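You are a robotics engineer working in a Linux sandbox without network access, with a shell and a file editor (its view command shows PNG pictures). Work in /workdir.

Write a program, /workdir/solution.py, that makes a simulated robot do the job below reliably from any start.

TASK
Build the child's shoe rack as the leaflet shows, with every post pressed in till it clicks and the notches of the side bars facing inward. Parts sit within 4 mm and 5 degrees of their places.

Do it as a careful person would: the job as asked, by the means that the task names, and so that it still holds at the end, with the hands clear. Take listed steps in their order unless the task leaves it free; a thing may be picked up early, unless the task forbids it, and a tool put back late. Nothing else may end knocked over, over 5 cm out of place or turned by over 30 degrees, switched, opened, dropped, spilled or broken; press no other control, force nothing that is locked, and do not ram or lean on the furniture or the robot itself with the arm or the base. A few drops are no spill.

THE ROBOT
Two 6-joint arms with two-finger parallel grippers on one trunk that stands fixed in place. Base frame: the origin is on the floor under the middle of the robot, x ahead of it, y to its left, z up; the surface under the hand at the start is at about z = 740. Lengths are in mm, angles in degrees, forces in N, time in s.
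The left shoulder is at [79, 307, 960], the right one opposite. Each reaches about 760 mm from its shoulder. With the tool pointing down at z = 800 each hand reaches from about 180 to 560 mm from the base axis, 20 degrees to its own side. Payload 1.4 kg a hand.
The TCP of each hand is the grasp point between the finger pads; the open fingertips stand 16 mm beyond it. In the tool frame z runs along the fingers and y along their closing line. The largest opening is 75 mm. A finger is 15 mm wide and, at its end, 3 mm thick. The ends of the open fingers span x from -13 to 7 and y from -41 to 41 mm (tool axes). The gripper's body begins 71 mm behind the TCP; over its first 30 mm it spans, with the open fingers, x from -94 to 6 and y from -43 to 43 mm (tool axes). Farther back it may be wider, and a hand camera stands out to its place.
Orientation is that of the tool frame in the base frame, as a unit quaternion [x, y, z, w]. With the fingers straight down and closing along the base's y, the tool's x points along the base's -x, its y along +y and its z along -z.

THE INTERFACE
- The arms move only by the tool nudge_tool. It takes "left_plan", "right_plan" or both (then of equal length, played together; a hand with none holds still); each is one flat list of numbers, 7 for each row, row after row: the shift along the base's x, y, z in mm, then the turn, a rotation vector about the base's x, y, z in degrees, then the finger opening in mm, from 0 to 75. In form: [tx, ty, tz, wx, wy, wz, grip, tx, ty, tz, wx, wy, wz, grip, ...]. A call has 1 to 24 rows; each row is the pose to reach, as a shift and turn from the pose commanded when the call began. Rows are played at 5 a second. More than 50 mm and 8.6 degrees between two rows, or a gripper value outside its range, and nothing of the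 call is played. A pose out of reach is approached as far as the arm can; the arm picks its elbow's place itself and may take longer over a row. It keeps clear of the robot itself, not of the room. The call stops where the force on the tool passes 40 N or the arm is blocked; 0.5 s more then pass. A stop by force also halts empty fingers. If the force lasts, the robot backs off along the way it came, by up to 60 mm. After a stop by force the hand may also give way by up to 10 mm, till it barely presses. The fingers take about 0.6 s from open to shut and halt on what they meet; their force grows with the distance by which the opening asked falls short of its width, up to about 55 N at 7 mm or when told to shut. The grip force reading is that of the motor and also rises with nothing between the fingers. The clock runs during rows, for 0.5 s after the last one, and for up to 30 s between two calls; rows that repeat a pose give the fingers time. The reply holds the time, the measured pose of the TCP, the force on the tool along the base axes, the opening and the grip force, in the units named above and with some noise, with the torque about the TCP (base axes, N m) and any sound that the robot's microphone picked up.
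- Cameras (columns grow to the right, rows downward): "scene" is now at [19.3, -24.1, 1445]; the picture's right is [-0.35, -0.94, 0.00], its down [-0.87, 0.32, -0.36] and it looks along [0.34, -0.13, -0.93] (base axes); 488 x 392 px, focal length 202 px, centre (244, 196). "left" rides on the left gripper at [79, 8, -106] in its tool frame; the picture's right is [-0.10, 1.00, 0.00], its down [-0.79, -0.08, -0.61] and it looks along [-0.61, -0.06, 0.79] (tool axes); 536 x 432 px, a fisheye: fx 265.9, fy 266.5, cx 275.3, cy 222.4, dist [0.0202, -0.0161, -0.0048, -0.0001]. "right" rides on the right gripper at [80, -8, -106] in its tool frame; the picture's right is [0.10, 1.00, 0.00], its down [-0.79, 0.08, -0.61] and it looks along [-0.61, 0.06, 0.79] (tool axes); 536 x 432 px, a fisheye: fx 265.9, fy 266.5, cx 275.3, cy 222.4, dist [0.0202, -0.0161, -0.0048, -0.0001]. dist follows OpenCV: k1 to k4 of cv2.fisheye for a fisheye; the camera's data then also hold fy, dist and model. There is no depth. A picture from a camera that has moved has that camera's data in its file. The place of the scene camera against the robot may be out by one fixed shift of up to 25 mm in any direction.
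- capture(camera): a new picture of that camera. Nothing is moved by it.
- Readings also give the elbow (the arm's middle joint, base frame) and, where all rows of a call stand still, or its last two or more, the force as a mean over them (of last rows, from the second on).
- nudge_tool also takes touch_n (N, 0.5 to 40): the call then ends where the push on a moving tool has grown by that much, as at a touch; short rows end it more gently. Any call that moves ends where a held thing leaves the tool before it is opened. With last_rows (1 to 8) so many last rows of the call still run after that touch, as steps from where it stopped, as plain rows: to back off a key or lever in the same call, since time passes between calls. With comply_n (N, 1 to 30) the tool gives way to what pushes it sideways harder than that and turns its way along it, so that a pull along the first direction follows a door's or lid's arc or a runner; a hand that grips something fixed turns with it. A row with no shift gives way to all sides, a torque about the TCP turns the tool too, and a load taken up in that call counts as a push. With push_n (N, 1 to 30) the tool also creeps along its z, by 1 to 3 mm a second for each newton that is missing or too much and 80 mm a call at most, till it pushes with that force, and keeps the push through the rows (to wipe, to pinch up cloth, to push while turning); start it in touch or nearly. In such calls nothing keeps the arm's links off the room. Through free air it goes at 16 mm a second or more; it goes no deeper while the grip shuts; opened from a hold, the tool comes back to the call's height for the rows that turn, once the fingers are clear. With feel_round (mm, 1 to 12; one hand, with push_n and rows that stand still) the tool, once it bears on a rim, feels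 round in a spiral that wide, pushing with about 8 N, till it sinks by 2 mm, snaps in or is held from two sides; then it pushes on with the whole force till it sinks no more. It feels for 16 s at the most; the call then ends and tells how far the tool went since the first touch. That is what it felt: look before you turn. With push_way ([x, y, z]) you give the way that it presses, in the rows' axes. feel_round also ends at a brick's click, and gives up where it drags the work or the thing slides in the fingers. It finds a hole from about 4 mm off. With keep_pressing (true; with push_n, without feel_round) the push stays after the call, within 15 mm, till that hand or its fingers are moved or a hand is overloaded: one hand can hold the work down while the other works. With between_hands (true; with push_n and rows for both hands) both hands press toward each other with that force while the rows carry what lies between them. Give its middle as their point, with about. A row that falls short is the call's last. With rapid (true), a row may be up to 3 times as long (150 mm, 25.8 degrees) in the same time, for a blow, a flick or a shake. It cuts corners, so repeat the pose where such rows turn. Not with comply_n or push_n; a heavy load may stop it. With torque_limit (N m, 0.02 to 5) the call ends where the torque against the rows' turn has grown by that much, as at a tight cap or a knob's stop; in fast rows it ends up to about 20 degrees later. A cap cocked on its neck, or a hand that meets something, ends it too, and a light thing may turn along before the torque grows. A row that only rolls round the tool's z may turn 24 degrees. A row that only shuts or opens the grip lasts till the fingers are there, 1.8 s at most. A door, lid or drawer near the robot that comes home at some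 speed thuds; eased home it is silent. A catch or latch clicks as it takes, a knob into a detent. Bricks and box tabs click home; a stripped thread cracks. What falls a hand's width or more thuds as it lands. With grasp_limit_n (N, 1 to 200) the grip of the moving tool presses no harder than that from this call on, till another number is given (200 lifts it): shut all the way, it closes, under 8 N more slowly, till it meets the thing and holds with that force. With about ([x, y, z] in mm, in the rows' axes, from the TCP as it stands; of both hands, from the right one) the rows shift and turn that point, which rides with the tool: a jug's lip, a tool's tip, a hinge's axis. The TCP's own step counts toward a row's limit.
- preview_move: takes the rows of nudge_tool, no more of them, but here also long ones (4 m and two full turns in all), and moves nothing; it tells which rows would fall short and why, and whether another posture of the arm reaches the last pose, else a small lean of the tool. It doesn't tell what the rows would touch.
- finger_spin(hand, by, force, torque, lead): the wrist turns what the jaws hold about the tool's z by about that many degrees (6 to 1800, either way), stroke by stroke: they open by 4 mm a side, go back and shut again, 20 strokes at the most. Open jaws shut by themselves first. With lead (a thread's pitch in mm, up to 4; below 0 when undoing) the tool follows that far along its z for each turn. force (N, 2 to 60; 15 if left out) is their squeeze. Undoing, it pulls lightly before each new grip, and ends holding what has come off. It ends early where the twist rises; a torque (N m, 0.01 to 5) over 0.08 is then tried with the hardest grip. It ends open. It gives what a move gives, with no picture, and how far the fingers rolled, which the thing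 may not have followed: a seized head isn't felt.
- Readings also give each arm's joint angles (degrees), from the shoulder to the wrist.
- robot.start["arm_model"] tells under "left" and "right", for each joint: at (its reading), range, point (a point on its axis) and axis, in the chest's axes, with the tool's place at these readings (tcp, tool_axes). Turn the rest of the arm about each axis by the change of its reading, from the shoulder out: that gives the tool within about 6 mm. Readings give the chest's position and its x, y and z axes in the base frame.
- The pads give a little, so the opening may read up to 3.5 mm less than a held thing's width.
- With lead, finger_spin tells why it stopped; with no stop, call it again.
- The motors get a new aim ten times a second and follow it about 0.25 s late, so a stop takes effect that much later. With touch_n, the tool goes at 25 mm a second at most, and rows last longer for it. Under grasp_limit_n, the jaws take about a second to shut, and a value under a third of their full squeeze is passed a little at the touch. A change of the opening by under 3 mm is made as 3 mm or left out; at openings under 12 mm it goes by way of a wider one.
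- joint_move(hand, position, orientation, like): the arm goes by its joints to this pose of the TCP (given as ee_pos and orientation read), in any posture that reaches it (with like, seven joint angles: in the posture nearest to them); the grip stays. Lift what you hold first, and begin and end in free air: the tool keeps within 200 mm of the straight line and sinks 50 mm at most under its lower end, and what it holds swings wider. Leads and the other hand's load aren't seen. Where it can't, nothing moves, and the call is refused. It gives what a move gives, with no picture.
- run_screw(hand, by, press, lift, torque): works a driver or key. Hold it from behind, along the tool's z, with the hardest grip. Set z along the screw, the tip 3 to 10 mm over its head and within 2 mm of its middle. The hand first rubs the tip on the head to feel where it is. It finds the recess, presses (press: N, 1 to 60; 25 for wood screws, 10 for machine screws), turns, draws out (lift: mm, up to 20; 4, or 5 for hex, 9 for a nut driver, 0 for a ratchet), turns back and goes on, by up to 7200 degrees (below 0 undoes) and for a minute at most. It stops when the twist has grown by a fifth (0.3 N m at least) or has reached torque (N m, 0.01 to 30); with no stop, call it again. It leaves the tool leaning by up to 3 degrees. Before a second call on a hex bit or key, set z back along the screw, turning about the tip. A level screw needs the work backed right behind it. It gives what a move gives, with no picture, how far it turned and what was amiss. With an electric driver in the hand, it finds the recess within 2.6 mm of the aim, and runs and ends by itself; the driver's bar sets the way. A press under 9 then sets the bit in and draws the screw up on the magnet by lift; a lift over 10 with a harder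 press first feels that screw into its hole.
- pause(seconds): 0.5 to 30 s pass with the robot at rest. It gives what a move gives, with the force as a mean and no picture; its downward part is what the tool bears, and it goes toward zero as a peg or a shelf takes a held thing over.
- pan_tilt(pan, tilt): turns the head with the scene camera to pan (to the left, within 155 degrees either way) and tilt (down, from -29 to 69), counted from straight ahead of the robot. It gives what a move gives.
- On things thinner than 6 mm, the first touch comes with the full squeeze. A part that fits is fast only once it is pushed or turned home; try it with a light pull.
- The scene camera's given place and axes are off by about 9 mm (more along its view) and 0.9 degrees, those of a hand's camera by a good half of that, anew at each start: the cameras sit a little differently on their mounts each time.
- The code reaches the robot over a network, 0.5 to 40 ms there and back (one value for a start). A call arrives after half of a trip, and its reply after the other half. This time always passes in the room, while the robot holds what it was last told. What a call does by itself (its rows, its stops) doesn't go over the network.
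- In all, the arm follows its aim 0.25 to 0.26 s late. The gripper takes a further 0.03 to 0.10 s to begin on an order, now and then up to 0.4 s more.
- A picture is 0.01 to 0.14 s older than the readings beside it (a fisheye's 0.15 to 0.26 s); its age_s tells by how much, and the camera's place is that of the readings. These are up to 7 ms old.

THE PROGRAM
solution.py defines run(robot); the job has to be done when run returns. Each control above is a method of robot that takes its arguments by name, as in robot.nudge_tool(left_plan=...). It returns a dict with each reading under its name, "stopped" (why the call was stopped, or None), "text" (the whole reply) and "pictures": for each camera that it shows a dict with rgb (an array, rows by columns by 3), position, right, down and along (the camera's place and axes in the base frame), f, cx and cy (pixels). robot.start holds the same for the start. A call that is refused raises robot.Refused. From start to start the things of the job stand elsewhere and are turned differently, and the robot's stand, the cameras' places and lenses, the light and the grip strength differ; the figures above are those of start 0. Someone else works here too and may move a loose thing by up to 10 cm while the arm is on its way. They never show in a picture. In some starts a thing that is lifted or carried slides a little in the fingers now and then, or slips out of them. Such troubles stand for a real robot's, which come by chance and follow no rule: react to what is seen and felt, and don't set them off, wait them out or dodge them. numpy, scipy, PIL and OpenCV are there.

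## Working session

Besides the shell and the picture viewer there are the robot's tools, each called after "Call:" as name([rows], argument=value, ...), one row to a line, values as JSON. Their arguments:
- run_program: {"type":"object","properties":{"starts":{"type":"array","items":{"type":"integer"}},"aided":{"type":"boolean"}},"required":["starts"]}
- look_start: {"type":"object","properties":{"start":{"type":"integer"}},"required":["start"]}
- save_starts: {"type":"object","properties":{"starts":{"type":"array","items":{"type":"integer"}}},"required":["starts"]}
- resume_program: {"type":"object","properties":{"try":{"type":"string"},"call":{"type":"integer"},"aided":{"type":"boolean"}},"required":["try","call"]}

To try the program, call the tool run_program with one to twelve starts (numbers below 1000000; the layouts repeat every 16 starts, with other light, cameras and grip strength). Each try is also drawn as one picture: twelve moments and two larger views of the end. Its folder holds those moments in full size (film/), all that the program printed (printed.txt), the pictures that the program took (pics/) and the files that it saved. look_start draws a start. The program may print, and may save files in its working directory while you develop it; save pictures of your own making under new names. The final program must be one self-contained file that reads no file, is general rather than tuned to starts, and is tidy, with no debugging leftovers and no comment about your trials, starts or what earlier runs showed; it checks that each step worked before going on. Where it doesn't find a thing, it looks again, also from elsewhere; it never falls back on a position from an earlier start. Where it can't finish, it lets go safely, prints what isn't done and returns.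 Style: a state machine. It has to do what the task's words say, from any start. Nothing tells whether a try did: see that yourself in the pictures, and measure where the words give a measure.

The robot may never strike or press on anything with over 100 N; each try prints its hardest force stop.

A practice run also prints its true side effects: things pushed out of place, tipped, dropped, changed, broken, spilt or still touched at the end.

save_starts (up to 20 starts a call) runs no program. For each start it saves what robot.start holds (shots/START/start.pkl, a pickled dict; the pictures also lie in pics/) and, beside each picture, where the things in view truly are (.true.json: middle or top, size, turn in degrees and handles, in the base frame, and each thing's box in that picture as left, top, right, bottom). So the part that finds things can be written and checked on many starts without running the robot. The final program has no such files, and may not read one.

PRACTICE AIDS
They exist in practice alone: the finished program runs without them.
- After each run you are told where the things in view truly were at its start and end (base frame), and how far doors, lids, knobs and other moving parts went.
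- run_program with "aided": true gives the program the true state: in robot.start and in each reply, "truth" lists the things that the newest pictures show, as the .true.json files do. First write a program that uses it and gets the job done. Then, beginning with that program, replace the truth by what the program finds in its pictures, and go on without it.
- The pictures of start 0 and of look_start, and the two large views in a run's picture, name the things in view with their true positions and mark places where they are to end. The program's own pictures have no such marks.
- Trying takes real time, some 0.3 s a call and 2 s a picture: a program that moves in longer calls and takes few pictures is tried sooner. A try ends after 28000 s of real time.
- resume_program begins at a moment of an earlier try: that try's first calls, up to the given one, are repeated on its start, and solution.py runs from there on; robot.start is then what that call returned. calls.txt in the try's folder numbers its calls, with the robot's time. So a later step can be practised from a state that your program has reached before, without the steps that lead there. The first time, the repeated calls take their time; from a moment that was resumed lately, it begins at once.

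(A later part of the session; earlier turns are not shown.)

```bash
cd /workdir; cat src/c_belief.py src/f_arm.py
```

```text
# ---------------------------------------------------------------- what is believed about the arms and the things

class Thing:
    """One thing of the kit. Its pose is None while it is not found, and counts from the tool while it is held."""

    def __init__(self, kind, slot):
        self.kind, self.slot = kind, slot
        self.pose = self.hand = self.base = None
        self.built = False
        self.side = 0.0
        self.seen = self.misses = 0


class Belief:
    """A Kalman filter over the errors of both arms' joints, the cameras' mounts and the poses of the things.

    A joint truly stands at its reading plus an offset, its play, its sag under the arm's weight and a slow drift.
    """

    PLAY = np.array([0.22, 0.16, 0.1, 0.08, 0.12, 0.1]) * DEG
    SAG = np.array([0, 0.1, 0.1, 0.5, 0.5, 0]) * DEG
    USUAL_TORQUE = np.array([0, 7, 5.5, 0.5, 0, 0])
    DRIFT = np.array([0.12, 0.12, 0.15, 0.15, 0.15, 0.15]) * DEG

    def __init__(self, start):
        self.kin = {hand: Kinematics(start, hand) for hand in HANDS}
        self.joints = {"left": slice(0, 24), "right": slice(24, 48)}
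        self.lenses = {"left": slice(48, 54), "right": slice(54, 60), "scene": slice(60, 66)}
        self.things = [Thing(kind, slice(66 + 6 * i, 72 + 6 * i)) for i, kind in enumerate(KIT)]
        self.shelf = self.things[0]
        self.size = self.things[-1].slot.stop
        self.P = np.zeros((self.size, self.size))
        self.errors = {hand: np.r_[np.zeros(6), self.PLAY, self.SAG, np.zeros(6)] for hand in HANDS}
        self.mounts = dict(MOUNTS, scene=np.eye(4))
        self.q, self.lean, self.opening = {}, {}, {}
        for hand in HANDS:
            deviations = np.r_[np.full(6, 1.8 * DEG), np.full(6, 0.06 * DEG), 0.7 * self.SAG, self.DRIFT]
            self.P[self.joints[hand], self.joints[hand]] = np.diag(deviations ** 2)
            self.P[self.lenses[hand], self.lenses[hand]] = spread([2.5, 2.5, 7], 0.35)

    def of(self, *kinds):
        return [t for t in self.things if t.kind in kinds]

    def known(self):
        return [t for t in self.things if t.pose is not None]

    def held(self, hand):
        return next((t for t in self.things if t.hand == hand), None)

    def group(self, thing):
        """The thing and all that stands in it."""
        return [thing] + [t for t in self.known() if t.base is thing]

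    # The arms.

    def moved(self, hand, q, lean, opening):
        """Takes new joint readings, and the side (-1 to 1) toward which each joint was last driven."""
        if hand in self.q:
            keep = np.exp(-norm(q - self.q[hand]) / (60 * DEG))
            drift = np.arange(self.size)[self.joints[hand]][18:]
            self.errors[hand][18:] *= keep
            self.P[drift] *= keep
            self.P[:, drift] *= keep
            self.P[drift, drift] += (1.02 - keep ** 2) * self.DRIFT ** 2 + (0.04 * DEG * (lean - self.lean[hand])) ** 2
        self.q[hand], self.lean[hand], self.opening[hand] = q, lean, opening

    def jolt(self, hand):
        """The arm is bent by a touch, or springs back from one."""
        drift = np.arange(self.size)[self.joints[hand]][18:]
        self.P[drift, drift] += self.DRIFT ** 2

    def head_at(self, T):
        slot = self.lenses["scene"]
        self.mounts["scene"], self.P[slot], self.P[:, slot] = T, 0, 0
        self.P[slot, slot] = spread(16, 0.7)

    def error_terms(self, hand, q, lean):
        sag = self.kin[hand].weight_torque(q) - self.USUAL_TORQUE
        return np.hstack([np.eye(6), np.diag(-lean), np.diag(sag), np.eye(6)])

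    def joint_error(self, hand, q, lean):
        return self.error_terms(hand, q, lean) @ self.errors[hand]

    def angles(self, hand):
        return self.q[hand] + self.joint_error(hand, self.q[hand], self.lean[hand])

    def tool(self, hand):
        return self.kin[hand].forward(self.angles(hand))

    def arm(self, hand):
        return arm_balls(self.kin[hand], self.angles(hand), self.opening[hand])[0]

    # Poses, and how they move (as twists in the base frame) with the filter's state.

    def camera(self, name):
        return self.tool(name) @ self.mounts[name] if name in HANDS else self.mounts[name]

    def where(self, thing):
        return self.tool(thing.hand) @ thing.pose if thing.hand else thing.pose

    def hand_moves(self, hand):
        moves = np.zeros((6, self.size))
        if hand in HANDS:
            terms = self.error_terms(hand, self.q[hand], self.lean[hand])
            moves[:, self.joints[hand]] = self.kin[hand].jacobian(self.angles(hand), np.zeros(3)) @ terms
        return moves

    def camera_moves(self, name):
        moves = self.hand_moves(name)
        moves[:, self.lenses[name]] = adjoint(self.camera(name))
        return moves

    def thing_moves(self, thing):
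        moves = self.hand_moves(thing.hand)
        moves[:, thing.slot] = adjoint(self.where(thing))
        return moves

    def doubt(self, thing, moves):
        """Covariance of the thing's pose, in its own axes, against something that moves as given."""
        A = adjoint(inv(self.where(thing))) @ (self.thing_moves(thing) - moves)
        return A @ self.P @ A.T

    # Measurements.

    def observe(self, residual, information, slope):
        """Weighs in a cost r' H r / 2 + slope' r; residual() gives the twist r and its derivative by the state."""
        total = np.zeros(self.size)
        for _ in range(3):
            r, A = residual()
            PA = self.P @ A.T
            gain = PA @ np.linalg.inv(np.eye(6) + information @ A @ PA)
            step = -gain @ (information @ (r - A @ total) + slope) - total
            total += step
            for hand in HANDS:
                self.errors[hand] += step[self.joints[hand]]
            for name, slot in self.lenses.items():
                self.mounts[name] = self.mounts[name] @ twist(step[slot])
            for thing in self.known():
                thing.pose = thing.pose @ twist(step[thing.slot])
            if np.abs(A @ step)[:3].max() < 1.5 and np.abs(A @ step)[3:].max() < 0.5 * DEG:
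                break
        self.P -= gain @ information @ PA.T
        self.P = (self.P + self.P.T) / 2

    def observe_thing(self, name, thing, fit):
        def residual():
            T = self.where(thing)
            moves = self.thing_moves(thing) - self.camera_moves(name)
            return local(self.camera(name) @ fit.pose, T), adjoint(inv(T)) @ moves
        self.observe(residual, fit.information, fit.slope)

    def observe_mount(self, hand, mount, information, slope):
        self.observe(lambda: (local(mount, self.mounts[hand]), np.eye(self.size)[self.lenses[hand]]), information, slope)

    # Things that are moved.

    def derive(self, thing, A, noise):
        """From now on the thing's error is A times the state, plus noise."""
        rows = A @ self.P
        self.P[thing.slot], self.P[:, thing.slot] = rows, rows.T
        self.P[thing.slot, thing.slot] = rows @ A.T + noise

    def put(self, thing, T, noise, base=None):
        """Sets a thing, with all that stands in it, down at T: by itself or fixed to a base."""
        riders = [(rider, inv(thing.pose) @ rider.pose) for rider in self.group(thing)[1:]]
        thing.pose, thing.hand, thing.base, thing.misses = T, None, base, 0
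        moves = self.thing_moves(base) if base else np.zeros((6, self.size))
        self.derive(thing, adjoint(inv(T)) @ moves, noise)
        for rider, seat in riders:
            self.put(rider, T @ seat, SEATED, thing)

    def loosen(self, thing, frame, covariance):
        """The thing, with all that stands in it, may have moved by a twist in the axes of the frame."""
        A = np.zeros((self.size, 6))
        for member in self.group(thing):
            A[member.slot] = adjoint(inv(self.where(member)) @ frame)
        self.P += A @ covariance @ A.T

    def hand_to(self, thing, hand):
        """The thing stays where it is, and rides with the hand (or, for None, with nothing) from now on."""
        T = self.where(thing)
        self.derive(thing, adjoint(inv(T)) @ (self.thing_moves(thing) - self.hand_moves(hand)), 0)
        thing.pose, thing.hand, thing.base = inv(self.tool(hand)) @ T if hand else T, hand, None

    def clamp(self, thing):
        """The jaws have centred the held thing and laid it against their faces."""
        R, y = thing.pose[:3, :3], np.array([0, 1.0, 0])
        if thing.kind.round:
            T = aligned(R[:, 2], unit(R[:, 2] * [1, 0, 1])) @ thing.pose
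        else:
            face = R[:, 0] if abs(R[1, 0]) > abs(R[1, 2]) else R[:, 2]
            T = aligned(face, np.sign(face[1]) * y) @ thing.pose
        thing.pose = shifted(T, -y * apply(T, thing.kind.shape.ball[:3])[1])
        A = adjoint(thing.pose)
        free = np.linalg.solve(A, np.diag([1, 0, 1, 0, 1, 0]) @ A)
        noise = carried(spread([1, 0.25, 1], [0.3, 1.5, 0.3]), np.eye(4), thing.pose)
        self.derive(thing, free @ np.eye(self.size)[thing.slot], noise)

    def turn_round(self, thing):
        """A bar's notches are on its other side."""
        thing.pose = thing.pose @ turn("z", 180)
        self.derive(thing, adjoint(turn("z", 180)) @ np.eye(self.size)[thing.slot], 0)

    def lose(self, thing):
        thing.pose = thing.hand = thing.base = None
        thing.built, thing.side, thing.misses = False, 0.0, 0
# ---------------------------------------------------------------- driving an arm

class Arm:
    """One soft arm. Each joint stops short of its aim by a band of friction, and each call blurs the aim a little.

    A small Kalman filter keeps track of the aim's error (a twist), the bands' widths and their middles.
    """

    STIFFNESS = np.array([80, 80, 80, 10, 10, 10]) * 1000.0
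    FRICTION = np.array([0.3, 0.45, 1.05, 1.3, 1.0, 0.75]) * DEG
    PLAY_TAKEN = np.array([0.15, 0.6, 0.5, 0.6, 0.5, 0.4]) * DEG
    LEAST_RUN = np.array([0.4, 0.8, 0.8, 1, 1, 1]) * DEG
    RUN_UP = 18.0

    def __init__(self, robot, hand, belief, arms):
        self.robot, self.hand, self.belief, self.arms = robot, hand, belief, arms
        self.kin = belief.kin[hand]
        self.friction, self.middle = self.FRICTION.copy(), np.zeros(6)
        self.P = np.diag(np.r_[np.zeros(6), 0.25 * self.FRICTION, 0.12 * self.FRICTION] ** 2)
        self.sides, self.opening, self.clicks = np.ones(6), WIDE, 0
        self.read(robot.start)
        self.restart()
        belief.moved(hand, self.q, np.zeros(6), self.width)

    def read(self, reply):
        """Takes the joint angles, sharpened by the finer reading of the tool's pose."""
        q = np.array(reply[self.hand + "_joint angles"])[JOINTS] * DEG
        T = pose(Rotation.from_quat(reply[self.hand + "_orientation"]).as_matrix(), reply[self.hand + "_ee_pos"])
        weights = np.array([10, 10, 10, 1000, 1000, 1000.0])
        A = self.kin.jacobian(q, T[:3, 3]) * weights[:, None]
        miss = weights * between(self.kin.forward(q), T)
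        self.q = q + np.linalg.solve(A.T @ A + np.eye(6) / (0.03 * DEG) ** 2, A.T @ miss)
        self.width = reply[self.hand + "_grip_width"]

    def take_clicks(self):
        clicks, self.clicks = self.clicks, 0
        return clicks

    def restart(self):
        """After a stop, and at the start, the arm aims at about where it is."""
        self.aim = self.q.copy()
        self.P[:6, :6] += spread(6, 1.5)

    # From the wanted readings to the aims.

    def band(self, q):
        return self.friction + np.eye(6)[1] * 0.085 * DEG * abs(self.kin.weight_torque(q)[1])

    def bend(self, q, point, force):
        """How far the joints give when the tool exerts a force at a point."""
        return force @ self.kin.jacobian(q, point)[:3] / self.STIFFNESS

    def rest(self, q):
        """The aim that keeps the joints at q in the middle of their bands."""
        load = self.belief.held(self.hand)
        if not load:
            return q + self.middle
        return q + self.middle + self.bend(q, (self.kin.forward(q) @ load.pose)[:3, 3], load.kind.weight * UP)

    def aim_for(self, q, sides):
        return self.rest(q) + sides * self.band(q)

    def reading_for(self, q, sides):
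        """The readings at which the joints truly stand at q."""
        if not np.isfinite(q).all():
            raise Trouble("a pose is out of reach")
        return q - self.belief.joint_error(self.hand, q, sides)

    def direction(self, start, end):
        """The side toward which each joint goes; one that hardly moves keeps its side."""
        return np.where(np.abs(end - start) > 0.12 * DEG, np.sign(end - start), self.sides)

    # Playing them.

    def play(self, aims, blur=None):
        """Moves through the aims. With blur, how exactly a joint ends at its band's edge, the filter learns from it."""
        began, aims = self.q, np.clip(aims, *(self.kin.limits + [0.5 * DEG, -0.5 * DEG]).T)
        rows = [row for start, end in zip([self.aim, *aims], aims) for row in self.steps(start, end)]
        for i in range(0, len(rows), 24):
            self.send(rows[i:i + 24])
        if blur:
            self.learn(began, rows, blur)
        self.belief.moved(self.hand, self.q, self.lean(), self.width)

    def steps(self, start, end):
        """The fewest even steps from one aim to another that a row may take."""
        for count in itertools.count(int(np.abs(end - start).max() / DEG / 7) + 1):
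            rows = np.linspace(start, end, count + 1)
            T = self.kin.forward(rows)
            turns = norm(logm(T[1:, :3, :3] @ np.swapaxes(T[:-1, :3, :3], 1, 2)))
            if norm(np.diff(T[:, :3, 3], axis=0)).max() < 40 and turns.max() < 7.5 * DEG:
                return rows[1:]

    def lean(self):
        return np.clip((self.aim - self.rest(self.q)) / self.PLAY_TAKEN, -1, 1)

    def send(self, rows):
        here = self.kin.forward(self.aim)
        plan = [np.r_[between(here, T) / [1, 1, 1, DEG, DEG, DEG], self.opening] for T in self.kin.forward(np.array(rows))]
        plan = {self.hand + "_plan": np.ravel(plan).tolist()}
        try:
            if np.abs(np.array(rows) - self.aim).max() > 15 * DEG and "short" in self.robot.preview_move(**plan)["text"]:
                raise NoWay("the robot would not follow the way")
            reply = self.robot.nudge_tool(**plan)
        except self.robot.Refused as refusal:
            raise Trouble(f"a move was refused: {refusal}") from refusal
        self.aim = rows[-1]
        self.P[:6, :6] += spread(0.35, 0.08)
        self.heed(reply)

    def wait(self):
        """Both arms go on creeping for a moment after a move, and a picture is older than its readings."""
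        self.heed(self.robot.pause(seconds=0.5))

    def heed(self, reply):
        self.clicks += sum(len(re.findall("snap|click", line)) for line in reply["text"].splitlines() if "heard" in line)
        for arm in self.arms.values():
            arm.read(reply)
            if reply["stopped"] and arm is not self:
                arm.restart()
            self.belief.moved(arm.hand, arm.q, self.belief.lean[arm.hand], arm.width)
        if reply["stopped"] or "out of reach" in reply["text"]:
            self.restart()
            raise Trouble(reply["stopped"] or "a move fell short")

    def learn(self, q, rows, blur):
        """Compares how far the joints lag behind their aim with what was expected."""
        band, offset, run = self.band(self.q), self.rest(self.q) - self.q, np.zeros(6)
        for aim in rows:
            step = np.clip(q, aim - offset - band, aim - offset + band) - q
            q, run = q + step, np.where(step * run < 0, 0, run) + step
        lag = self.aim - offset - self.q
        driven = (np.abs(run) > 0.25 * DEG) & ((self.aim - offset - q) * np.sign(run) > 0.9 * band)
        sides = np.where(driven, np.sign(run), np.sign(lag) * (np.abs(lag) > band))
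        surprise = np.where(sides != 0, lag - sides * band, 0)
        T = self.kin.forward(self.q)
        J = self.kin.jacobian(self.q, T[:3, 3])
        J = np.linalg.inv(np.vstack([J[:3], T[:3, :3].T @ J[3:]]))
        if np.abs(surprise).max() > 1.5 * DEG:
            self.P[:6, :6] += spread(15, 4)
        H = np.hstack([-J, np.diag(sides), np.eye(6)])
        noise = J @ spread(0.45, 0.05) @ J.T + np.diag(np.where(sides != 0, blur * self.FRICTION, 10 * DEG) ** 2)
        gain = self.P @ H.T @ np.linalg.inv(H @ self.P @ H.T + noise)
        step = gain @ surprise
        self.P -= gain @ H @ self.P
        self.P[6:, 6:] += np.diag(np.tile(0.015 * self.FRICTION, 2) ** 2)
        self.aim = self.aim + J @ step[:6]
        self.friction, self.middle = self.friction + step[6:12], self.middle + step[12:]

    # Kinds of move.

    def leg(self, start, goal):
        """Aims for a quick move from one true posture to another."""
        self.sides = self.direction(start, goal)
        first, last = (self.aim_for(self.reading_for(q, self.sides), self.sides) for q in (start, goal))
        return [first + 0.1 * (last - first), last, last]

    def legs(self, postures):
        postures = [self.belief.angles(self.hand), *postures]
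        return [aim for start, goal in zip(postures, postures[1:]) for aim in self.leg(start, goal)]

    def travel(self, postures):
        aims = self.legs(postures)
        self.play(aims + aims[-1:], 0.3)

    def settle(self, T, way, vias=()):
        """Comes to rest exactly at T: each joint makes its last run from a known side, as for going on along the way."""
        goal, before = self.kin.inverse(np.array([T, shifted(T, -self.RUN_UP * way)]))
        sides = self.direction(before, goal)
        lead = sides * np.maximum(np.abs(np.nan_to_num(goal - before)), self.LEAST_RUN)
        end = self.reading_for(goal, sides)
        aims = self.legs([*vias, goal - lead])[:-2]
        aims += [self.aim_for(end - lead, self.sides)] * 2
        self.sides = sides
        self.play(aims + [self.aim_for(end - k * lead, sides) for k in (2 / 3, 1 / 3, 0, 0, 0)], 0.08)

    def glide(self, T, way, length, step=8.0, blur=None):
        """Goes in a straight line along the way, for the given length, to T."""
        left = np.linspace(length, 0, int(length / step) + 2)
        postures = self.kin.inverse(np.array([shifted(T, -d * way) for d in left]))
        sides = self.sides = self.direction(postures[0], postures[-1])
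        aims = []
        for q in postures[1:]:
            q = self.reading_for(q, sides)
            aims.append(np.where((q - self.q) * sides > 0.03 * DEG, self.aim_for(q, sides), self.aim_for(self.q, 0.6 * sides)))
        self.play(aims + aims[-1:], blur)

    def withdraw(self, way, length):
        """Backs off in a straight line, as far as the arm reaches; once more if it has stayed well short."""
        start, lengths = self.belief.tool(self.hand), np.linspace(0, length, 7)
        reached = self.kin.margin(self.kin.inverse(np.array([shifted(start, d * way) for d in lengths])), 9) > 0
        length = lengths[np.cumprod(reached).sum() - 1] * reached[0]
        for _ in range(2):
            left = length - between(start, self.belief.tool(self.hand))[:3] @ way
            if left > 10:
                self.glide(shifted(start, length * way), way, left, 12, 0.3)

    def shove(self, T):
        """Makes for T, and leans on whatever holds the hand back."""
        first, last, _ = self.legs([self.kin.inverse(T)])
        self.play([*np.linspace(first, last, 4), last])

    def press(self, q, point, force):
        """Pushes straight down at a point, from the readings q at which the push is nil."""
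        bend, band = self.bend(q, point, -force * UP), self.band(q)
        aim = q + self.middle + bend + np.clip(2 * bend / band, -1, 1) * band
        self.play([self.aim + k * (aim - self.aim) for k in (0.25, 0.5, 0.75, 1, 1, 1)])

    def relax(self, q):
        aim = q + self.middle
        self.play([self.aim + k * (aim - self.aim) for k in (1 / 3, 2 / 3, 1, 1)])

    def grip(self, opening):
        self.opening = opening
        self.play([self.aim] * 2)
        if self.width < opening - 6:
            self.play([self.aim] * 4)
```

```bash
cd /workdir; cat src/d_sight.py | head -260
```

```text
# ---------------------------------------------------------------- pictures

def stand_out(rgb, colour):
    """A number for each pixel that is high on things of the colour and low round them.

    Silver may be lighter or darker than what is behind it, so for it all three channels are kept.
    """
    r, g, b = rgb[..., 0], rgb[..., 1], rgb[..., 2]
    if colour == "teal":
        return 0.9 * np.log(np.maximum(g - r, 0) + 25)
    if colour == "orange":
        return 0.9 * np.log(np.maximum(r - g, 0) + 25)
    if colour == "wood":
        return 0.7 * np.log(np.maximum(r - b, 0) + 30) + 0.3 * np.log(g + 20)
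    if colour == "bright":
        return np.log(np.minimum(r, 0.5 * (r + b)) + 20)
    if colour == "silver":
        return 0.6 * np.log(rgb + 20)
    return -1.4 * np.log(np.maximum(np.maximum(r, g), b) + 20)


def sample(image, uv):
    flat = uv.astype(np.float32).reshape(len(uv), -1, 2)
    values = cv2.remap(image, flat[..., 0], flat[..., 1], cv2.INTER_LINEAR, borderMode=cv2.BORDER_REPLICATE)
    return values.reshape(uv.shape[:-1] + image.shape[2:])


class View:
    """One picture with its lens. Points are given in the camera's axes."""

    def __init__(self, name, picture):
        self.name, self.rgb = name, picture["rgb"].astype(np.float32)
        self.focal = np.array([picture["f"], picture.get("fy", picture["f"])])
        self.centre = np.array([picture["cx"], picture["cy"]]) - 0.5
        self.bend = np.r_[picture["dist"][::-1], 1] if picture.get("model") == "fisheye" else None
        axes = np.array([picture["right"], picture["down"], picture["along"]]).T
        self.given = pose(Rotation.from_matrix(axes).as_matrix(), picture["position"])
        self.open = np.zeros(self.rgb.shape[:2], np.uint8)
        self.open[5:-5, 5:-5] = 1
        self.signals = {}

    def pixels(self, P):
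        if self.bend is None:
            return P[..., :2] / np.maximum(P[..., 2:], 1e-3) * self.focal + self.centre
        radius = norm(P[..., :2]) + 1e-9
        angle = np.arctan2(radius, P[..., 2])
        bent = angle * np.polyval(self.bend, np.minimum(angle ** 2, 1.6))
        return P[..., :2] * (bent / radius)[..., None] * self.focal + self.centre

    def cover(self, mask, points, grow):
        """Clears the mask where the hull of the points is seen."""
        hull = cv2.convexHull(np.clip(self.pixels(points), -2000, 2000).astype(np.int32))
        cv2.fillConvexPoly(mask, hull, 0)
        cv2.polylines(mask, [hull], True, 0, 2 * grow)

    def cover_hand(self, mount, opening):
        """Leaves out the rim of the fisheye and what the camera's own gripper hides."""
        rows, columns = np.indices(self.open.shape)
        self.open[(np.hypot(columns - self.centre[0], rows - self.centre[1]) > 262) | (rows > self.centre[1] + 72)] = 0
        for side, (a, b) in itertools.product((-1, 1), zip(FINGER, FINGER[1:])):
            corners = [(x, side * (opening / 2 + y), z) for z, thickness, _, back in (a, b)
                       for x in (back, FINGER_FRONT) for y in (0, thickness)]
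            self.cover(self.open, apply(inv(mount), corners), 5)

    def shows(self, P, mask=None):
        mask = self.open if mask is None else mask
        uv = np.clip(self.pixels(P) + 0.5, 0, np.array(mask.shape[::-1]) - 1).astype(int)
        return mask[uv[..., 1], uv[..., 0]] > 0

    def signal(self, colour):
        if colour not in self.signals:
            self.signals[colour] = cv2.GaussianBlur(stand_out(self.rgb, colour), (0, 0), 1.0)
        return self.signals[colour]

    def contrast(self, uv, normal, colour, depth):
        """How well the picture bears out an outline at these pixels; the thing reaches the given depth inward."""
        inside, outside = (sample(self.signal(colour), uv + k * normal) for k in (-2.5, 2.5))
        if colour != "silver":
            return np.clip(inside - outside, -0.1, 0.5)
        deep, beyond = (sample(self.signal(colour), uv + k * normal) for k in (-depth, 5.5))
        return sum(k * np.minimum(norm(x - outside), 0.4) for k, x in ((0.6, inside), (0.6, deep), (-0.6, beyond)))

    def linearise(self, X, points, out):
        """For outline points of a thing at X: pixels, outward normals, and how the pixels move with its twist."""
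        P, R = apply(X, points), X[:3, :3]
        uv = self.pixels(P)
        shift = np.stack([(self.pixels(P + 0.01 * axis) - uv) / 0.01 for axis in R.T], -1)
        moves = np.concatenate([shift, np.cross(points[:, None], shift)], -1)
        along = (shift @ np.cross(out, points - inv(X)[:3, 3])[..., None])[..., 0]
        normal = unit(along[:, ::-1] * [1, -1])
        normal *= np.sign(np.sum(normal * (shift @ out[..., None])[..., 0], 1))[:, None]
        return uv, normal, moves

    def edges(self, uv, normal, colour, reach):
        """How far out along each normal the colour ends, and whether it does so within reach."""
        def profile(offsets):
            line = uv[:, None] + offsets[..., None] * normal[:, None]
            return sum(sample(self.rgb, line + k * normal[:, None, ::-1] * [1, -1]) for k in (-1, 0, 1)) / 3
        steps = np.arange(-reach.max() - 3, reach.max() + 6, 0.5)
        fall = -2 * gaussian_filter1d(stand_out(profile(steps[None]), colour), 1.6, axis=1, order=1)
        unrest_beyond = 0
        if colour == "silver":
            fall = 0.5 * np.tanh(4 * norm(fall))
            unrest_beyond = np.minimum(sum(np.roll(fall, -k, 1) for k in range(5, 11)) / 6, 0.25)
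        peak = (fall >= maximum_filter(fall, (1, 3))) & (np.abs(steps) <= reach[:, None]) & (fall > 0.08)
        merit = np.minimum(fall, 0.25) * np.exp(-0.5 * (steps / reach[:, None]) ** 2) + 0.2 * fall - 0.8 * unrest_beyond
        best = np.argmax(np.where(peak, merit, -9), 1)
        offset = steps[best]
        near = profile(offset[:, None] + np.arange(-2, 2.1, 0.5))
        step = near[:, :1] - near[:, -1:]
        inside = np.sum((near - near[:, -1:]) * step, 2) / (np.sum(step ** 2, 2) + 1e-3)
        return offset + np.clip(np.clip(inside, -0.2, 1.2).sum(1) / 2 - 2.25, -1, 1), peak.any(1)

    def rod_end(self, X, rim, colour, reach):
        """How far along its z a rod's end is from this rim; NaN if it isn't clear within so many pixels.

        Whatever the rod mirrors, it looks alike all along; so the first sharp change on the way out is its end.
        """
        way, bevel = np.sign(rim[0, 2]) * UP, BEVEL * (colour == "silver")
        mm = 1 / norm(np.diff(self.pixels(apply(X, [rim[0], rim[0] + way])), axis=0))[0]
        steps = np.arange(-reach - 10, reach + 3, 0.25)
        lines = apply(X, rim[:, None] + (mm * steps[:, None] - bevel) * way)
        change = gaussian_filter1d(stand_out(sample(self.rgb, self.pixels(lines)), colour), 3, axis=1, order=1)
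        change = np.mean(np.tanh(16 * (norm(change) if colour == "silver" else -change)), 0)
        sharp = (change >= maximum_filter(change, 9)) & (change > max(0.2, 0.5 * change.max()))
        first = steps[np.argmax(sharp)]
        clear = sharp.any() and abs(first) <= reach and mm < 2 and self.shows(lines).mean() > 0.9
        return first * mm * way[2] if clear else np.nan


class Fit:
    """A thing's pose in a camera's axes, what the picture tells about it, and the share of its outline that was met."""

    def __init__(self, X, information, slope, share, count):
        self.pose, self.information, self.slope, self.share, self.count = X, information, slope, share, count


class Sight:
    """Lays the outlines of the things over the edges in a picture, and finds things that are not known."""

    def __init__(self, belief):
        self.belief = belief
        self.random = np.random.default_rng(0)

    def view(self, name, picture):
        view = View(name, picture)
        if name in HANDS:
            view.cover_hand(self.belief.mounts[name], self.belief.opening[name])
        else:
            self.belief.head_at(view.given)
        return view

    def surroundings(self, name, but=(), camera=None):
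        """The arms and the things that may stand in the way, in the camera's axes."""
        back = inv(self.belief.camera(name) if camera is None else camera)
        things = [(t.kind, back @ self.belief.where(t)) for t in self.belief.known() if t not in but]
        arms = np.vstack([self.belief.arm(hand) for hand in HANDS if hand != name])
        return things, moved_balls(back, arms) + [0, 0, 0, 3]

    @staticmethod
    def unhidden(points, beside, colour, things, arms):
        """Which points are in plain view, with nothing of like colour behind the points beside them."""
        rays, far = unit(np.vstack([points, beside])), np.tile(norm(points), 2)
        outer = np.arange(len(rays)) >= len(points)
        depth = cast_balls(arms, np.zeros(3), rays).min(1)
        bad = (depth < far) | (outer & np.isfinite(depth) & (colour == "black"))
        for kind, X in things:
            eye, turned_rays = inv(X)[:3, 3], rays @ X[:3, :3]
            near = np.flatnonzero(np.isfinite(cast_balls(kind.shape.ball[None] + [0, 0, 0, 4], eye, turned_rays)))
            if len(near):
                depth = kind.shape.cast(eye, turned_rays[near])
                alike = np.isfinite(depth) & (kind.colour == colour)
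                if colour == "black":
                    alike |= kind.shape.shows_hole(eye, turned_rays[near])
                bad[near] |= (depth < far[near] - 0.5) | (outer[near] & alike)
        return ~bad.reshape(2, -1).any(0)

    def outline(self, view, kind, X, surroundings):
        points, out = kind.shape.outline(inv(X)[:3, 3], view.focal[0])
        P = apply(X, points)
        pixel = out @ X[:3, :3].T * norm(P)[:, None] / view.focal[0]
        keep = np.flatnonzero(view.shows(P))
        keep = keep[self.unhidden((P - pixel)[keep], (P + 3 * pixel)[keep], kind.colour, *surroundings)]
        return points[keep], out[keep]

    def search(self, view, kind, X, doubt, points, out):
        """Tries poses within the doubt for the best contrast across the outline."""
        every = max(1, len(points) // 100)
        uv, normal, moves = view.linearise(X, points[::every], out[::every])
        root = np.linalg.cholesky(doubt)
        _, sizes, ways = np.linalg.svd((normal[:, None] @ moves)[:, 0] @ root / np.sqrt(len(uv)), full_matrices=False)
        if sizes[0] < 1.2:
            return X
        depth, best = kind.breadth / 2 * view.focal[0] / norm(apply(X, points[::every]))[:, None], np.zeros(6)
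        for width in (2.8 * (sizes > 0.8), np.minimum(1, 2.5 / sizes) * (sizes > 0.8)):
            count = int(np.clip(np.prod(np.maximum(1, width * sizes)), 40, 12000))
            tries = best + width * np.vstack([np.zeros(6), self.random.uniform(-1, 1, (count, 6))])
            there = uv + (tries @ ways @ root.T @ moves.reshape(-1, 6).T).reshape(len(tries), -1, 2)
            contrast = view.contrast(there, normal, kind.colour, depth)
            best = tries[np.argmax(contrast.mean(1) - 0.002 * np.sum(tries ** 2, 1))]
        return X @ twist(root @ ways.T @ best)

    def fit(self, view, kind, start, doubt, surroundings, ends=True):
        """The pose near start at which the outline meets the picture's edges; None if too little of it is in view.

        A seventh unknown is how much wider the thing looks than it is. The glint along the top of a rail is passed over.
        A rod's ends are sought apart from its sides, but for a post's end whose face mirrors the light into the camera.
        """
        doubt = doubt + spread(0.05, 0.02)
        points, out = self.outline(view, kind, start, surroundings)
        if len(points) < 12:
            return None
        X = self.search(view, kind, start, doubt, points, out)
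        soft = kind is RAIL
        prior = np.zeros((7, 7))
        prior[:6, :6], prior[6, 6] = np.linalg.inv(doubt), 3
        H = None
        for _ in range(3):
            points, out = self.outline(view, kind, X, surroundings)
            if len(points) < 12:
                return None
            uv, normal, moves = view.linearise(X, points, out)
            rim = kind.round & (np.abs(points[:, 2]) >= kind.length / 2)
            trust = 4 * min(1, 80 / len(uv)) * ~np.where(rim, not ends, soft & (out @ (view.given @ X)[2, :3] > 0.6))
            rim &= soft | (np.sign(points[:, 2]) * inv(X)[2, 3] < kind.length / 2)
            if soft:
                moves = view.linearise(X, points * UP, out)[2]
            J = np.c_[(normal[:, None] @ moves)[:, 0], ~rim]
            unsure = np.linalg.inv(prior + (J.T @ J / len(J) if H is None else H / 20))
            reach = np.clip(1.5 + soft + 1.5 * np.sqrt(np.sum(J @ unsure * J, 1)), 2, 18)
            offset, found = view.edges(uv, normal, kind.colour, reach)
            for end in (rim & (points[:, 2] < 0), rim & (points[:, 2] > 0)):
                if end.any():
                    leeway = 2 + 3 * np.sqrt(np.mean(np.sum(J[end, :6] @ doubt * J[end, :6], 1)))
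                    shift = view.rod_end(X, points[end], kind.colour, min(leeway, 25)) if end.sum() > 2 else np.nan
                    offset[end], found[end], reach[end] = np.nan_to_num(shift) * J[end, 2], np.isfinite(shift), 3 * leeway
            x, away = np.zeros(7), np.r_[local(start, X), 0]
            for scale in (2, 1, 0.5, 0, 0):
                residual = offset - J @ x
                weight = found * trust / (1 + (residual / (0.7 + soft + scale * reach / 3)) ** 2) ** 2
                H = J.T @ (weight[:, None] * J)
                x = np.linalg.solve(H + prior, J.T @ (weight * offset) - prior @ away)
            X = X @ twist(x[:6])
        residual = offset - J @ x
        information = H[:6, :6] - np.outer(H[6, :6], H[6, :6]) / (H[6, 6] + prior[6, 6])
        floor = spread([0.8, 0.8, 0.5], 1 / (np.ptp(points[:, 2]) + 1) / DEG) if soft else spread(0.15, 0.3 / kind.length / DEG)
        floor *= max(1, norm(apply(X, points).mean(0)) / view.focal[0]) ** 2
        blunt = np.linalg.inv(np.eye(6) + information @ floor)
        share = np.mean(found & (np.abs(residual) < 1.2 + soft))
        return Fit(X, blunt @ information, -blunt @ J[:, :6].T @ (weight * residual), share, len(J))

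    def follow(self, view, thing):
        """Refines a known thing's pose, and counts whether it was seen or missed.

        A hand sees its own rail, and the ends of its own post, too poorly.
        """
        belief, own = self.belief, thing.hand == view.name
        if thing.kind is RAIL and own:
            return None
        X = inv(belief.camera(view.name)) @ belief.where(thing)
```

```bash
cd /workdir; cat src/d_sight.py | tail -n +261; cat src/e_room.py
```

```text
        doubt = belief.doubt(thing, belief.camera_moves(view.name))
        fit = self.fit(view, thing.kind, X, doubt, self.surroundings(view.name, [thing]), not own)
        if fit and fit.share > self.least_share(thing):
            belief.observe_thing(view.name, thing, fit)
            thing.seen, thing.misses = thing.seen + 1, 0
            if thing.kind in BARS and not thing.built and abs(thing.side) < 2:
                self.tell_side(view, thing, fit.pose)
        elif fit and fit.count > (90 if thing.kind is SHELF else 25) and (fit.share < 0.35 or thing.misses):
            thing.misses += 1
        return fit

    @staticmethod
    def least_share(thing):
        """How much of its outline a thing has to show. A shelf that is off by one slat still shows over half of it."""
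        return max(0.5, 0.78 - 0.02 * thing.misses) if thing.kind is SHELF and thing.misses else 0.5

    def follow_all(self, view, things):
        """Follows the things, the largest in the picture first, since they steady the camera's pose for the rest."""
        back = inv(self.belief.camera(view.name))

        def prominence(thing):
            balls = moved_balls(back @ self.belief.where(thing), thing.kind.balls)
            return np.sum(view.shows(balls[:, :3]) * np.sqrt(balls[:, 3]) / norm(balls[:, :3])) * (1 - 0.7 * thing.kind.round)
        return {thing: self.follow(view, thing) for thing in sorted(things, key=prominence, reverse=True)}

    def tell_side(self, view, bar, X):
        """Weighs on which side a bar's notches are, by which way round its faces explain the shading better."""
        grid = np.stack(np.meshgrid(np.arange(-8, 8.1, 1), np.arange(-52, 52.1, 1.3), [32.5]), -1).reshape(-1, 3)
        P = apply(X, grid)
        P = P[view.shows(P)]
        P = P[self.unhidden(P, P, None, *self.surroundings(view.name, [bar]))]
        if len(P) < 500:
            return
        shade, left_over = np.log(sample(view.rgb, view.pixels(P)[None])[0].max(1) + 20), []
        for T in (X, X @ turn("z", 180)):
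            eye, rays = inv(T)[:3, 3], unit(P) @ T[:3, :3]
            hit = eye + rays * np.minimum(bar.kind.shape.cast(eye, rays), 1e4)[:, None]
            face = np.select([norm(hit) > 200, hit[:, 2] > 33.6, np.abs(hit[:, 0]) > 9.1, np.abs(hit[:, 2] - 19) < 0.1,
                              np.abs(hit[:, 0] + 6) < 0.1], range(5), 5)
            means = np.bincount(face, shade) / np.maximum(np.bincount(face), 1)
            left_over.append(np.mean((shade - means[face]) ** 2))
        bar.side += np.log(left_over[1] / left_over[0]) * len(P) / len(grid)
        if bar.side < 0:
            bar.side = -bar.side
            self.belief.turn_round(bar)

    def from_above(self, view, height, xs, ys):
        """Pixels of a level grid over the table, and its points in the camera's axes."""
        grid = np.stack(np.meshgrid(xs, ys, [TABLE + height], indexing="ij"), -1)[:, :, 0]
        P = apply(inv(self.belief.camera(view.name)), grid)
        return view.pixels(P), P

    def bare(self, view, thing):
        """Mask of the pixels that no other thing and no arm accounts for."""
        mask, (things, arms) = view.open.copy(), self.surroundings(view.name, self.belief.group(thing))
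        for kind, X in things:
            points = apply(X, kind.shape.points)
            if view.shows(points).any():
                view.cover(mask, points, 2)
        for x, y, z, r in arms[arms[:, 2] > arms[:, 3]]:
            view.cover(mask, apply(aligned(UP, unit([x, y, z])), RING * r) + [x, y, z], 1)
        return mask

    def candidates(self, view, thing, depths):
        """Places and headings on the table at which a blob of the thing's colour and size lies, the clearest first."""
        kind = thing.kind
        cell = 2.5 if kind.round else 4.0
        xs, ys = np.arange(*depths, cell), np.arange(-700, 700, cell)
        uv, P = self.from_above(view, 12 if kind.round else 24, xs, ys)
        usable = view.shows(P, self.bare(view, thing)) & (norm(P) < (1100 if view.name == "scene" else 520))
        if usable.sum() < 500:
            return []
        values = sample(view.signal("bright" if kind is RAIL else kind.colour), uv)
        values = np.clip(values - np.median(values[usable]), -0.2, 0.8) * usable.astype(np.float32)
        offsets = np.arange(-int(kind.shape.ball[3] / cell) - 6, 1) * cell
        offsets = np.stack(np.meshgrid(*[np.r_[offsets, -offsets[-2::-1]]] * 2, indexing="ij"), -1)
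        headings, responses = np.arange(0, 180, 2 if kind is RAIL else 5), []
        for angle in headings:
            plan = offsets @ turn("z", angle)[:2, :2]
            beyond = np.min([(np.abs(plan - box[:2]) - box[2:]).max(2) for box in kind.footprint], 0)
            inner, ring = (beyond < 0) * 1.0, (np.abs(beyond - 9) < 5) * 1.0
            responses.append(cv2.filter2D(values, -1, inner / inner.sum() - ring / ring.sum(), borderType=cv2.BORDER_CONSTANT))
        best, which = np.max(responses, 0), np.argmax(responses, 0)
        peaks = np.argwhere((best == maximum_filter(best, int(44 / cell))) & (best > 0.17))
        return [(xs[i], ys[j], headings[which[i, j]]) for i, j in sorted(peaks, key=lambda p: -best[tuple(p)])[:8]]

    def locate(self, view, thing, x, y, angle):
        """The best fit of the thing, lying in any of its ways, near a place on the table: score, fit and resting pose."""
        belief, kind, fits = self.belief, thing.kind, []
        back, frame = inv(belief.camera(view.name)), at(x, y, TABLE) @ turn("z", angle)
        others, arms = self.surroundings(view.name, belief.group(thing))
        riders = [(rider.kind, back @ frame @ inv(thing.pose) @ rider.pose) for rider in belief.group(thing)[1:]]
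        surroundings = others + riders, arms
        for rest in kind.rests:
            A = adjoint(inv(frame @ rest)) @ belief.camera_moves(view.name)
            doubt = np.linalg.inv(np.linalg.inv(A @ belief.P @ A.T) + np.linalg.inv(spread(4, 1)))
            doubt += carried(self.lying_doubt(kind, 10), frame, frame @ rest)
            fit = self.fit(view, kind, back @ frame @ rest, doubt, surroundings)
            if fit and kind is RAIL:
                X = self.slide(view, fit.pose)
                fit = None if X is None else self.fit(view, kind, X, spread(1.5, 0.3), surroundings)
            if fit and fit.count > 30 and view.shows(apply(fit.pose, kind.ends)).all():
                fits.append((fit.share - 0.08 * (rest is not kind.rests[0]), fit, frame, rest))
            if fits and fits[0][0] > 0.85:
                break
        return max(fits, key=lambda f: f[0], default=(0,))

    @staticmethod
    def slide(view, X):
        """Moves a rail along itself to where the bright line in the picture ends; None if that has no clear end."""
        z, length = np.arange(-300, 301), int(RAIL.length)
        lines = apply(X, z[:, None, None] * UP + np.outer([0, -10, 10], unit(np.cross(UP, inv(X)[:3, 3]))))
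        values, shown = sample(view.signal("bright"), view.pixels(lines)), view.shows(lines[:, 0])
        ridge = (np.clip(values[:, 0] - values[:, 1:].mean(1), 0, 0.4) - 0.15) * shown
        rise = 8 * gaussian_filter1d(values[:, 0], 2.5, order=1) * shown
        ends = np.clip([rise[:-length], -rise[length:]], 0, 0.6)
        best = np.argmax(np.convolve(ridge, np.ones(length + 1), "valid") / 20 + ends.sum(0))
        return X @ at(0, 0, z[best] + length / 2) if ends[:, best].max() > 0.3 else None

    @staticmethod
    def lying_doubt(kind, mm):
        height = 2 if kind.round else 0.2
        return spread([mm, mm, height], [0.1, 0.08 * height + 0.1, min(8, 0.8 * mm / kind.length / DEG)])

    def discover(self, view, depths):
        """Looks, between two values of x, for the things that have no pose or have twice not been found at it."""
        belief = self.belief
        for kind in [SHELF] if view.name == "scene" else [SHELF, *BARS, BLOCK, HOLDER, POST, RAIL]:
            store = next((t for t in belief.of(*STORES) if STORES[t.kind][0] is kind), None)
            if store and store.pose is None:
                continue
            if store:
                self.restock(view, store)
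            missing = [t for t in belief.of(kind) if t.pose is None
                       or (t.misses > 1 and not (t.base or t.hand or kind in STORES))]
            if not missing:
                continue
            finds = [self.locate(view, missing[0], *place) for place in self.candidates(view, missing[0], depths)]
            least = 0.65 if kind.width else self.least_share(missing[0])
            for _, fit, frame, rest in sorted((f for f in finds if f[0] > least), key=lambda f: -f[0]):
                if not missing or self.taken(missing[0], belief.camera(view.name) @ fit.pose):
                    continue
                thing = missing[0]
                belief.put(thing, frame @ rest, carried(self.lying_doubt(kind, 40), frame, frame @ rest))
                belief.observe_thing(view.name, thing, fit)
                thing.side = 0.0
                if kind not in STORES or self.stock(view, thing):
                    self.follow_all(view, belief.group(missing.pop(0)))

    def shows_in(self, view, part, T):
        """The share of a part's outline that the picture shows at T; None if too little would be in view."""
        X = inv(self.belief.camera(view.name)) @ T
        fit = self.fit(view, part.kind, X, spread(1, 0.3), self.surroundings(view.name, [part]))
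        return fit.share if fit and fit.count > 20 else None

    def stock(self, view, store):
        """Fills the post block or the rail holder; where the picture doesn't show the parts, it was something else."""
        belief, (kind, slots, doubt) = self.belief, STORES[store.kind]
        for part, slot in zip(belief.of(kind), slots):
            belief.put(part, store.pose @ slot, doubt, store)
        shares = [share for part in belief.of(kind) if (share := self.shows_in(view, part, part.pose)) is not None]
        if len(shares) < 4 or np.median(shares) < 0.6:
            for thing in belief.group(store):
                belief.lose(thing)
        return store.pose is not None

    def restock(self, view, store):
        """Looks for missing posts or rails in the free places of their store."""
        kind, slots, doubt = STORES[store.kind]
        for T in store.pose @ np.array(slots):
            part = next((t for t in self.belief.of(kind) if t.pose is None), None)
            if part and not self.taken(part, T, store) and (self.shows_in(view, part, T) or 0) > 0.8:
                self.belief.put(part, T, doubt, store)

    def taken(self, thing, T, but=None):
        """Whether another thing already fills the place."""
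        points = apply(T, thing.kind.balls[:, :3])
        return any(np.mean(t.kind.solid.distance(apply(inv(self.belief.where(t)), points)) < 4) > 0.15
                   for t in self.belief.known() if t is not but and t not in self.belief.group(thing))

    def back_of_table(self, view):
        """Where the window begins, and how far to the left the leaflet goes that leans against it."""
        def step(lines, places):
            profile = np.ma.median(lines, 0)
            rise = gaussian_filter1d(profile.filled(profile.min()), 2.0, order=1)
            return places[np.argmax(rise >= 0.6 * rise.max()) + 2]
        x, y = self.belief.shelf.pose[:2, 3]
        xs, ys = np.arange(x + 110, x + 340, 2.5), np.arange(y - 330, y + 600, 2.5)
        uv, P = self.from_above(view, 0, xs, ys)
        mask, back = np.ones_like(view.open), inv(self.belief.camera(view.name))
        for thing in self.belief.known():
            view.cover(mask, apply(back @ thing.pose, thing.kind.shape.points), 1)
        light = np.ma.masked_array(sample(view.signal("bright"), uv), ~view.shows(P, mask))
        window = step(light[:, ys > y + 150].T, xs)
        strip = light[(xs > window - LEAFLET_LEAN) & (xs < window - 15)]
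        return np.array([window, step(strip[:, ys < y + 130][:, ::-1], ys[ys < y + 130][::-1])])

    def find_fingers(self, hand, views):
        """Measures how the camera sits on its hand from the open fingers, which stay put in all its pictures."""
        view, edges = views[0], finger_edges()
        images = [cv2.GaussianBlur(np.sqrt(v.rgb + 10), (0, 0), 0.8) for v in views]
        slopes = [(cv2.Sobel(image, -1, 1, 0) / 8, cv2.Sobel(image, -1, 0, 1) / 8) for image in images]

        def strength(uv, normal, used):
            return np.mean([np.minimum(norm(sample(dx, uv) * normal[..., :1] + sample(dy, uv) * normal[..., 1:]), 0.8)
                            for dx, dy in used], 0)
        points, tangents = edges.reshape(-1, 3), np.gradient(edges, axis=1).reshape(-1, 3)
        start = inv(MOUNTS[hand])
        out = unit(np.cross(tangents, points - MOUNTS[hand][:3, 3]))
        normal = view.linearise(start, points, out)[1]
        shifts = np.array(list(itertools.product(np.arange(-9, 9.1, 0.9), np.arange(-9, 9.1, 0.9), range(-20, 21, 2))))
        uv = view.pixels(apply(start, points[::3]) + shifts[:, None])
        X = shifted(start, shifts[np.minimum(strength(uv, normal[::3], slopes[:3]), 0.45).mean(1).argmax()])
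        for reach in (3, 2.5, 2, 1.5, 1.5):
            uv, normal, moves = view.linearise(X, points, out)
            steps = np.arange(-reach, reach + 0.01, 0.125)
            profile = strength(uv[:, None] + steps[:, None] * normal[:, None], normal[:, None], slopes)
            offset = steps[profile.argmax(1)]
            weight = (np.abs(offset) < reach) * (profile.max(1) > 0.2) / (1 + (3 * offset / reach) ** 2)
            J = (normal[:, None] @ moves)[:, 0] @ adjoint(inv(X))
            H, prior = J.T @ (weight[:, None] * J), np.linalg.inv(spread(10, 0.35))
            x = np.linalg.solve(H + prior, J.T @ (weight * offset) + prior @ local(inv(start), inv(X)))
            X = twist(x) @ X
        if weight.mean() > 0.3:
            blunt = np.linalg.inv(np.eye(6) + H @ spread([0.2, 0.2, 0.5], 0.1))
            self.belief.observe_mount(hand, inv(X), blunt @ H, blunt @ J.T @ (weight * (offset - J @ x)))
        return weight.mean() > 0.3
# ---------------------------------------------------------------- keeping clear

class Room:
    """What the arms must keep clear of, and ways round it."""

    FAR, ENOUGH = 45.0, 18.0

    def __init__(self, belief):
        self.belief = belief
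        self.window, self.leaflet_end = 560.0, 0.0
        self.low = self.high = None
        self.filled, self.gone = (), ()
        self.random = np.random.default_rng(1)

    @contextlib.contextmanager
    def foreseen(self, filled, gone):
        """For a while, some seats count as filled and the loose things of some kinds as gone."""
        self.filled, self.gone = filled, gone
        try:
            yield
        finally:
            self.filled, self.gone = (), ()

    def obstacles(self, ignore):
        things = [t for t in self.belief.known() if not (t in ignore or t.hand or t.kind in self.gone and not t.built)]
        return [(t.kind, t.pose) for t in things] + [(s.kind, self.belief.shelf.pose @ s.pose) for s in self.filled]

    def take_stock(self):
        """Only the part of the table on which the kit lies is taken to be free of other things."""
        points = np.vstack([apply(t.pose, t.kind.shape.points)[:, :2] for t in self.belief.known() if not t.hand]
                           + ([] if self.low is None else [[self.low, self.high]]))
        self.low, self.high = points.min(0), points.max(0)

    @staticmethod
    def trunk(P):
        """Distance from the robot's mast and from the plate that bears its arms."""
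        beyond = np.stack([P[..., 0] - 160, P[..., 2] - 860], -1)
        return np.minimum(norm(np.maximum(beyond, 0)) + np.minimum(beyond.max(-1), 0), norm(P[..., :2]) - 70)

    def walls(self, P):
        """Distance from the table, the window, the leaflet and the robot's trunk."""
        x, y, height = P[..., 0], P[..., 1], P[..., 2] - TABLE
        leaflet = np.maximum(self.window - LEAFLET_LEAN * (1 - height / LEAFLET_HEIGHT) - x, y - self.leaflet_end)
        return np.min([height, self.window - x, leaflet, self.trunk(P)], 0)

    def unknown(self, P):
        """Distance from where other things may stand about."""
        y, height = P[..., 1], P[..., 2] - TABLE
        if self.low is None:
            return height - 135
        beyond = np.maximum(y - self.high[1], self.low[1] - y)
        return np.minimum(np.maximum(28 - beyond, height - 70), np.maximum(150 - beyond, height - 215))

    def distance(self, balls, ignore=()):
        """Distance of each ball from the room and from the things that no hand holds, up to FAR."""
        flat = balls.reshape(-1, 4)
        centres, radii = flat[:, :3], flat[:, 3]
        unknown = self.unknown(centres) - radii
        gaps = np.minimum(self.walls(centres), np.maximum(unknown, 3 + 0.06 * unknown) + radii)
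        low = np.flatnonzero(centres[:, 2] - radii < TABLE + 270 + self.FAR)
        lows, highs = (centres[low] + k * (radii[low, None] + self.FAR) for k in (-1, 1))
        for kind, T in self.obstacles(ignore):
            corners = apply(T, kind.shape.corners)
            near = low[np.all((highs > corners.min(0)) & (lows < corners.max(0)), 1)]
            if len(near):
                gaps[near] = np.minimum(gaps[near], kind.solid.distance(apply(inv(T), centres[near])))
        return np.minimum(gaps - radii, self.FAR).reshape(balls.shape[:-1])

    def body(self, hand, q, opening, load=None):
        """The balls of an arm and of its load, each grown by the room that it is to be given."""
        kin = self.belief.kin[hand]
        balls, room = arm_balls(kin, q, opening)
        balls[..., 3] += room
        if load:
            balls = np.concatenate([moved_balls(kin.forward(q) @ load.pose, load.kind.balls), balls], -2)
        return balls

    def own_gap(self, balls):
        """How far the hand of an arm's body is from the trunk and from that arm's shoulder."""
        hand = balls[..., :-LINK_BALLS, :]
        return np.minimum(ball_gaps(hand, balls[..., -3:, :]) + 20, np.min(self.trunk(hand[..., :3]) - hand[..., 3], -1))

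    def clearance(self, hand, q, opening, load=None, ignore=(), alone=False):
        """The least distance of the arm from anything, for an array of postures."""
        balls = self.body(hand, q, opening, load)
        gaps = self.distance(balls[..., :-UPPER_ARM, :], ignore).min(-1)
        gaps = np.minimum(gaps, self.own_gap(balls))
        if not alone:
            belief, other = self.belief, OTHER[hand]
            load = belief.held(other)
            others = self.body(other, belief.angles(other), belief.opening[other], None if load in ignore else load)
            gaps = np.minimum(gaps, ball_gaps(balls, others))
        return gaps

    def stops(self, kin, ends, count):
        """Postures that a way between two ends may pass: above and about the ends, and high up between them."""
        random, T = self.random, kin.forward(ends)
        back = unit((kin.points[0] - T[:, :3, 3]) * [1, 1, 0])
        rise, pull = random.uniform([10, -0.2], [240, 0.7], (count, 2, 2)).T
        aside = random.normal(0, 1, (count, 2, 3)) * [1, 1, 0] * random.uniform(0, 90, (count, 2, 1))
        raised = kin.inverse(shifted(np.array([T] * count), rise.T[..., None] * (UP + pull.T[..., None] * back) + aside))
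        turned_about = raised + random.normal(0, 1, raised.shape) * random.uniform(0, 25 * DEG, (count, 2, 1))
        hubs = ends[0] + random.uniform(-0.2, 1.2, (2 * count, 6)) * (ends[1] - ends[0]) + random.normal(0, 12 * DEG, (2 * count, 6))
        hubs[:count, 1:3] = random.uniform([-15, 55], [30, 110], (count, 2)) * DEG
        lines = kin.inverse(np.array([shifted(T, d * (UP + k * back)) for d in range(40, 300, 40) for k in (0, 0.5)]))
        stops = np.vstack([lines.reshape(-1, 6), raised.reshape(-1, 6), turned_about.reshape(-1, 6), hubs])
        stops = stops[kin.margin(stops) > 4]
        _, y, z = kin.forward(stops)[:, :3, 3].T
        return stops[(np.abs(y) < 560) & (z < 1330)]

    def route(self, hand, goal, opening):
        """Postures that lead from where the arm is to the goal, clear of everything; None if there are none.

        The shortest way over a net of stops is tested leg by leg, and each leg that is not free is struck out.
        """
        kin, load = self.belief.kin[hand], self.belief.held(hand)
        ends = np.array([self.belief.angles(hand), goal])
        tight = self.clearance(hand, ends, opening, load)

        def apart(a, b):
            return norm((a[:, None] - b) * [1.5, 1.5, 1, 0.7, 0.7, 0.6]) / DEG + 1e-3

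        def free(q, allowance):
            needed = np.minimum((tight + 0.7 * apart(q, ends)).min(1) - 3, self.ENOUGH - allowance)
            return self.clearance(hand, q, opening, load) > needed

        for count, longest, allowance in ((12, 500, 0), (50, 110, 0), (100, 80, 8), (150, 80, 14)):
            stops = self.stops(kin, ends, count)
            stops = np.vstack([ends, stops[free(stops, allowance)]])
            lengths = apart(stops, stops)
            costs, tested = np.where(lengths < longest, lengths + 15, 0), set()
            while len(tested) < 100 + 6 * count:
                before, way = dijkstra(costs, indices=1, return_predecessors=True)[1], [0]
                while way[-1] > 1 or len(way) == 1:
                    way.append(before[way[-1]])
                if way[-1] != 1:
                    break
                for i, j in set(zip(way, way[1:])) - tested:
                    tested |= {(i, j), (j, i)}
                    if not free(np.linspace(stops[i], stops[j], int(lengths[i, j] / 1.8) + 2), allowance).all():
                        costs[i, j] = costs[j, i] = 0
                        break
                else:
                    return list(stops[way[1:-1]])
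        return None
```

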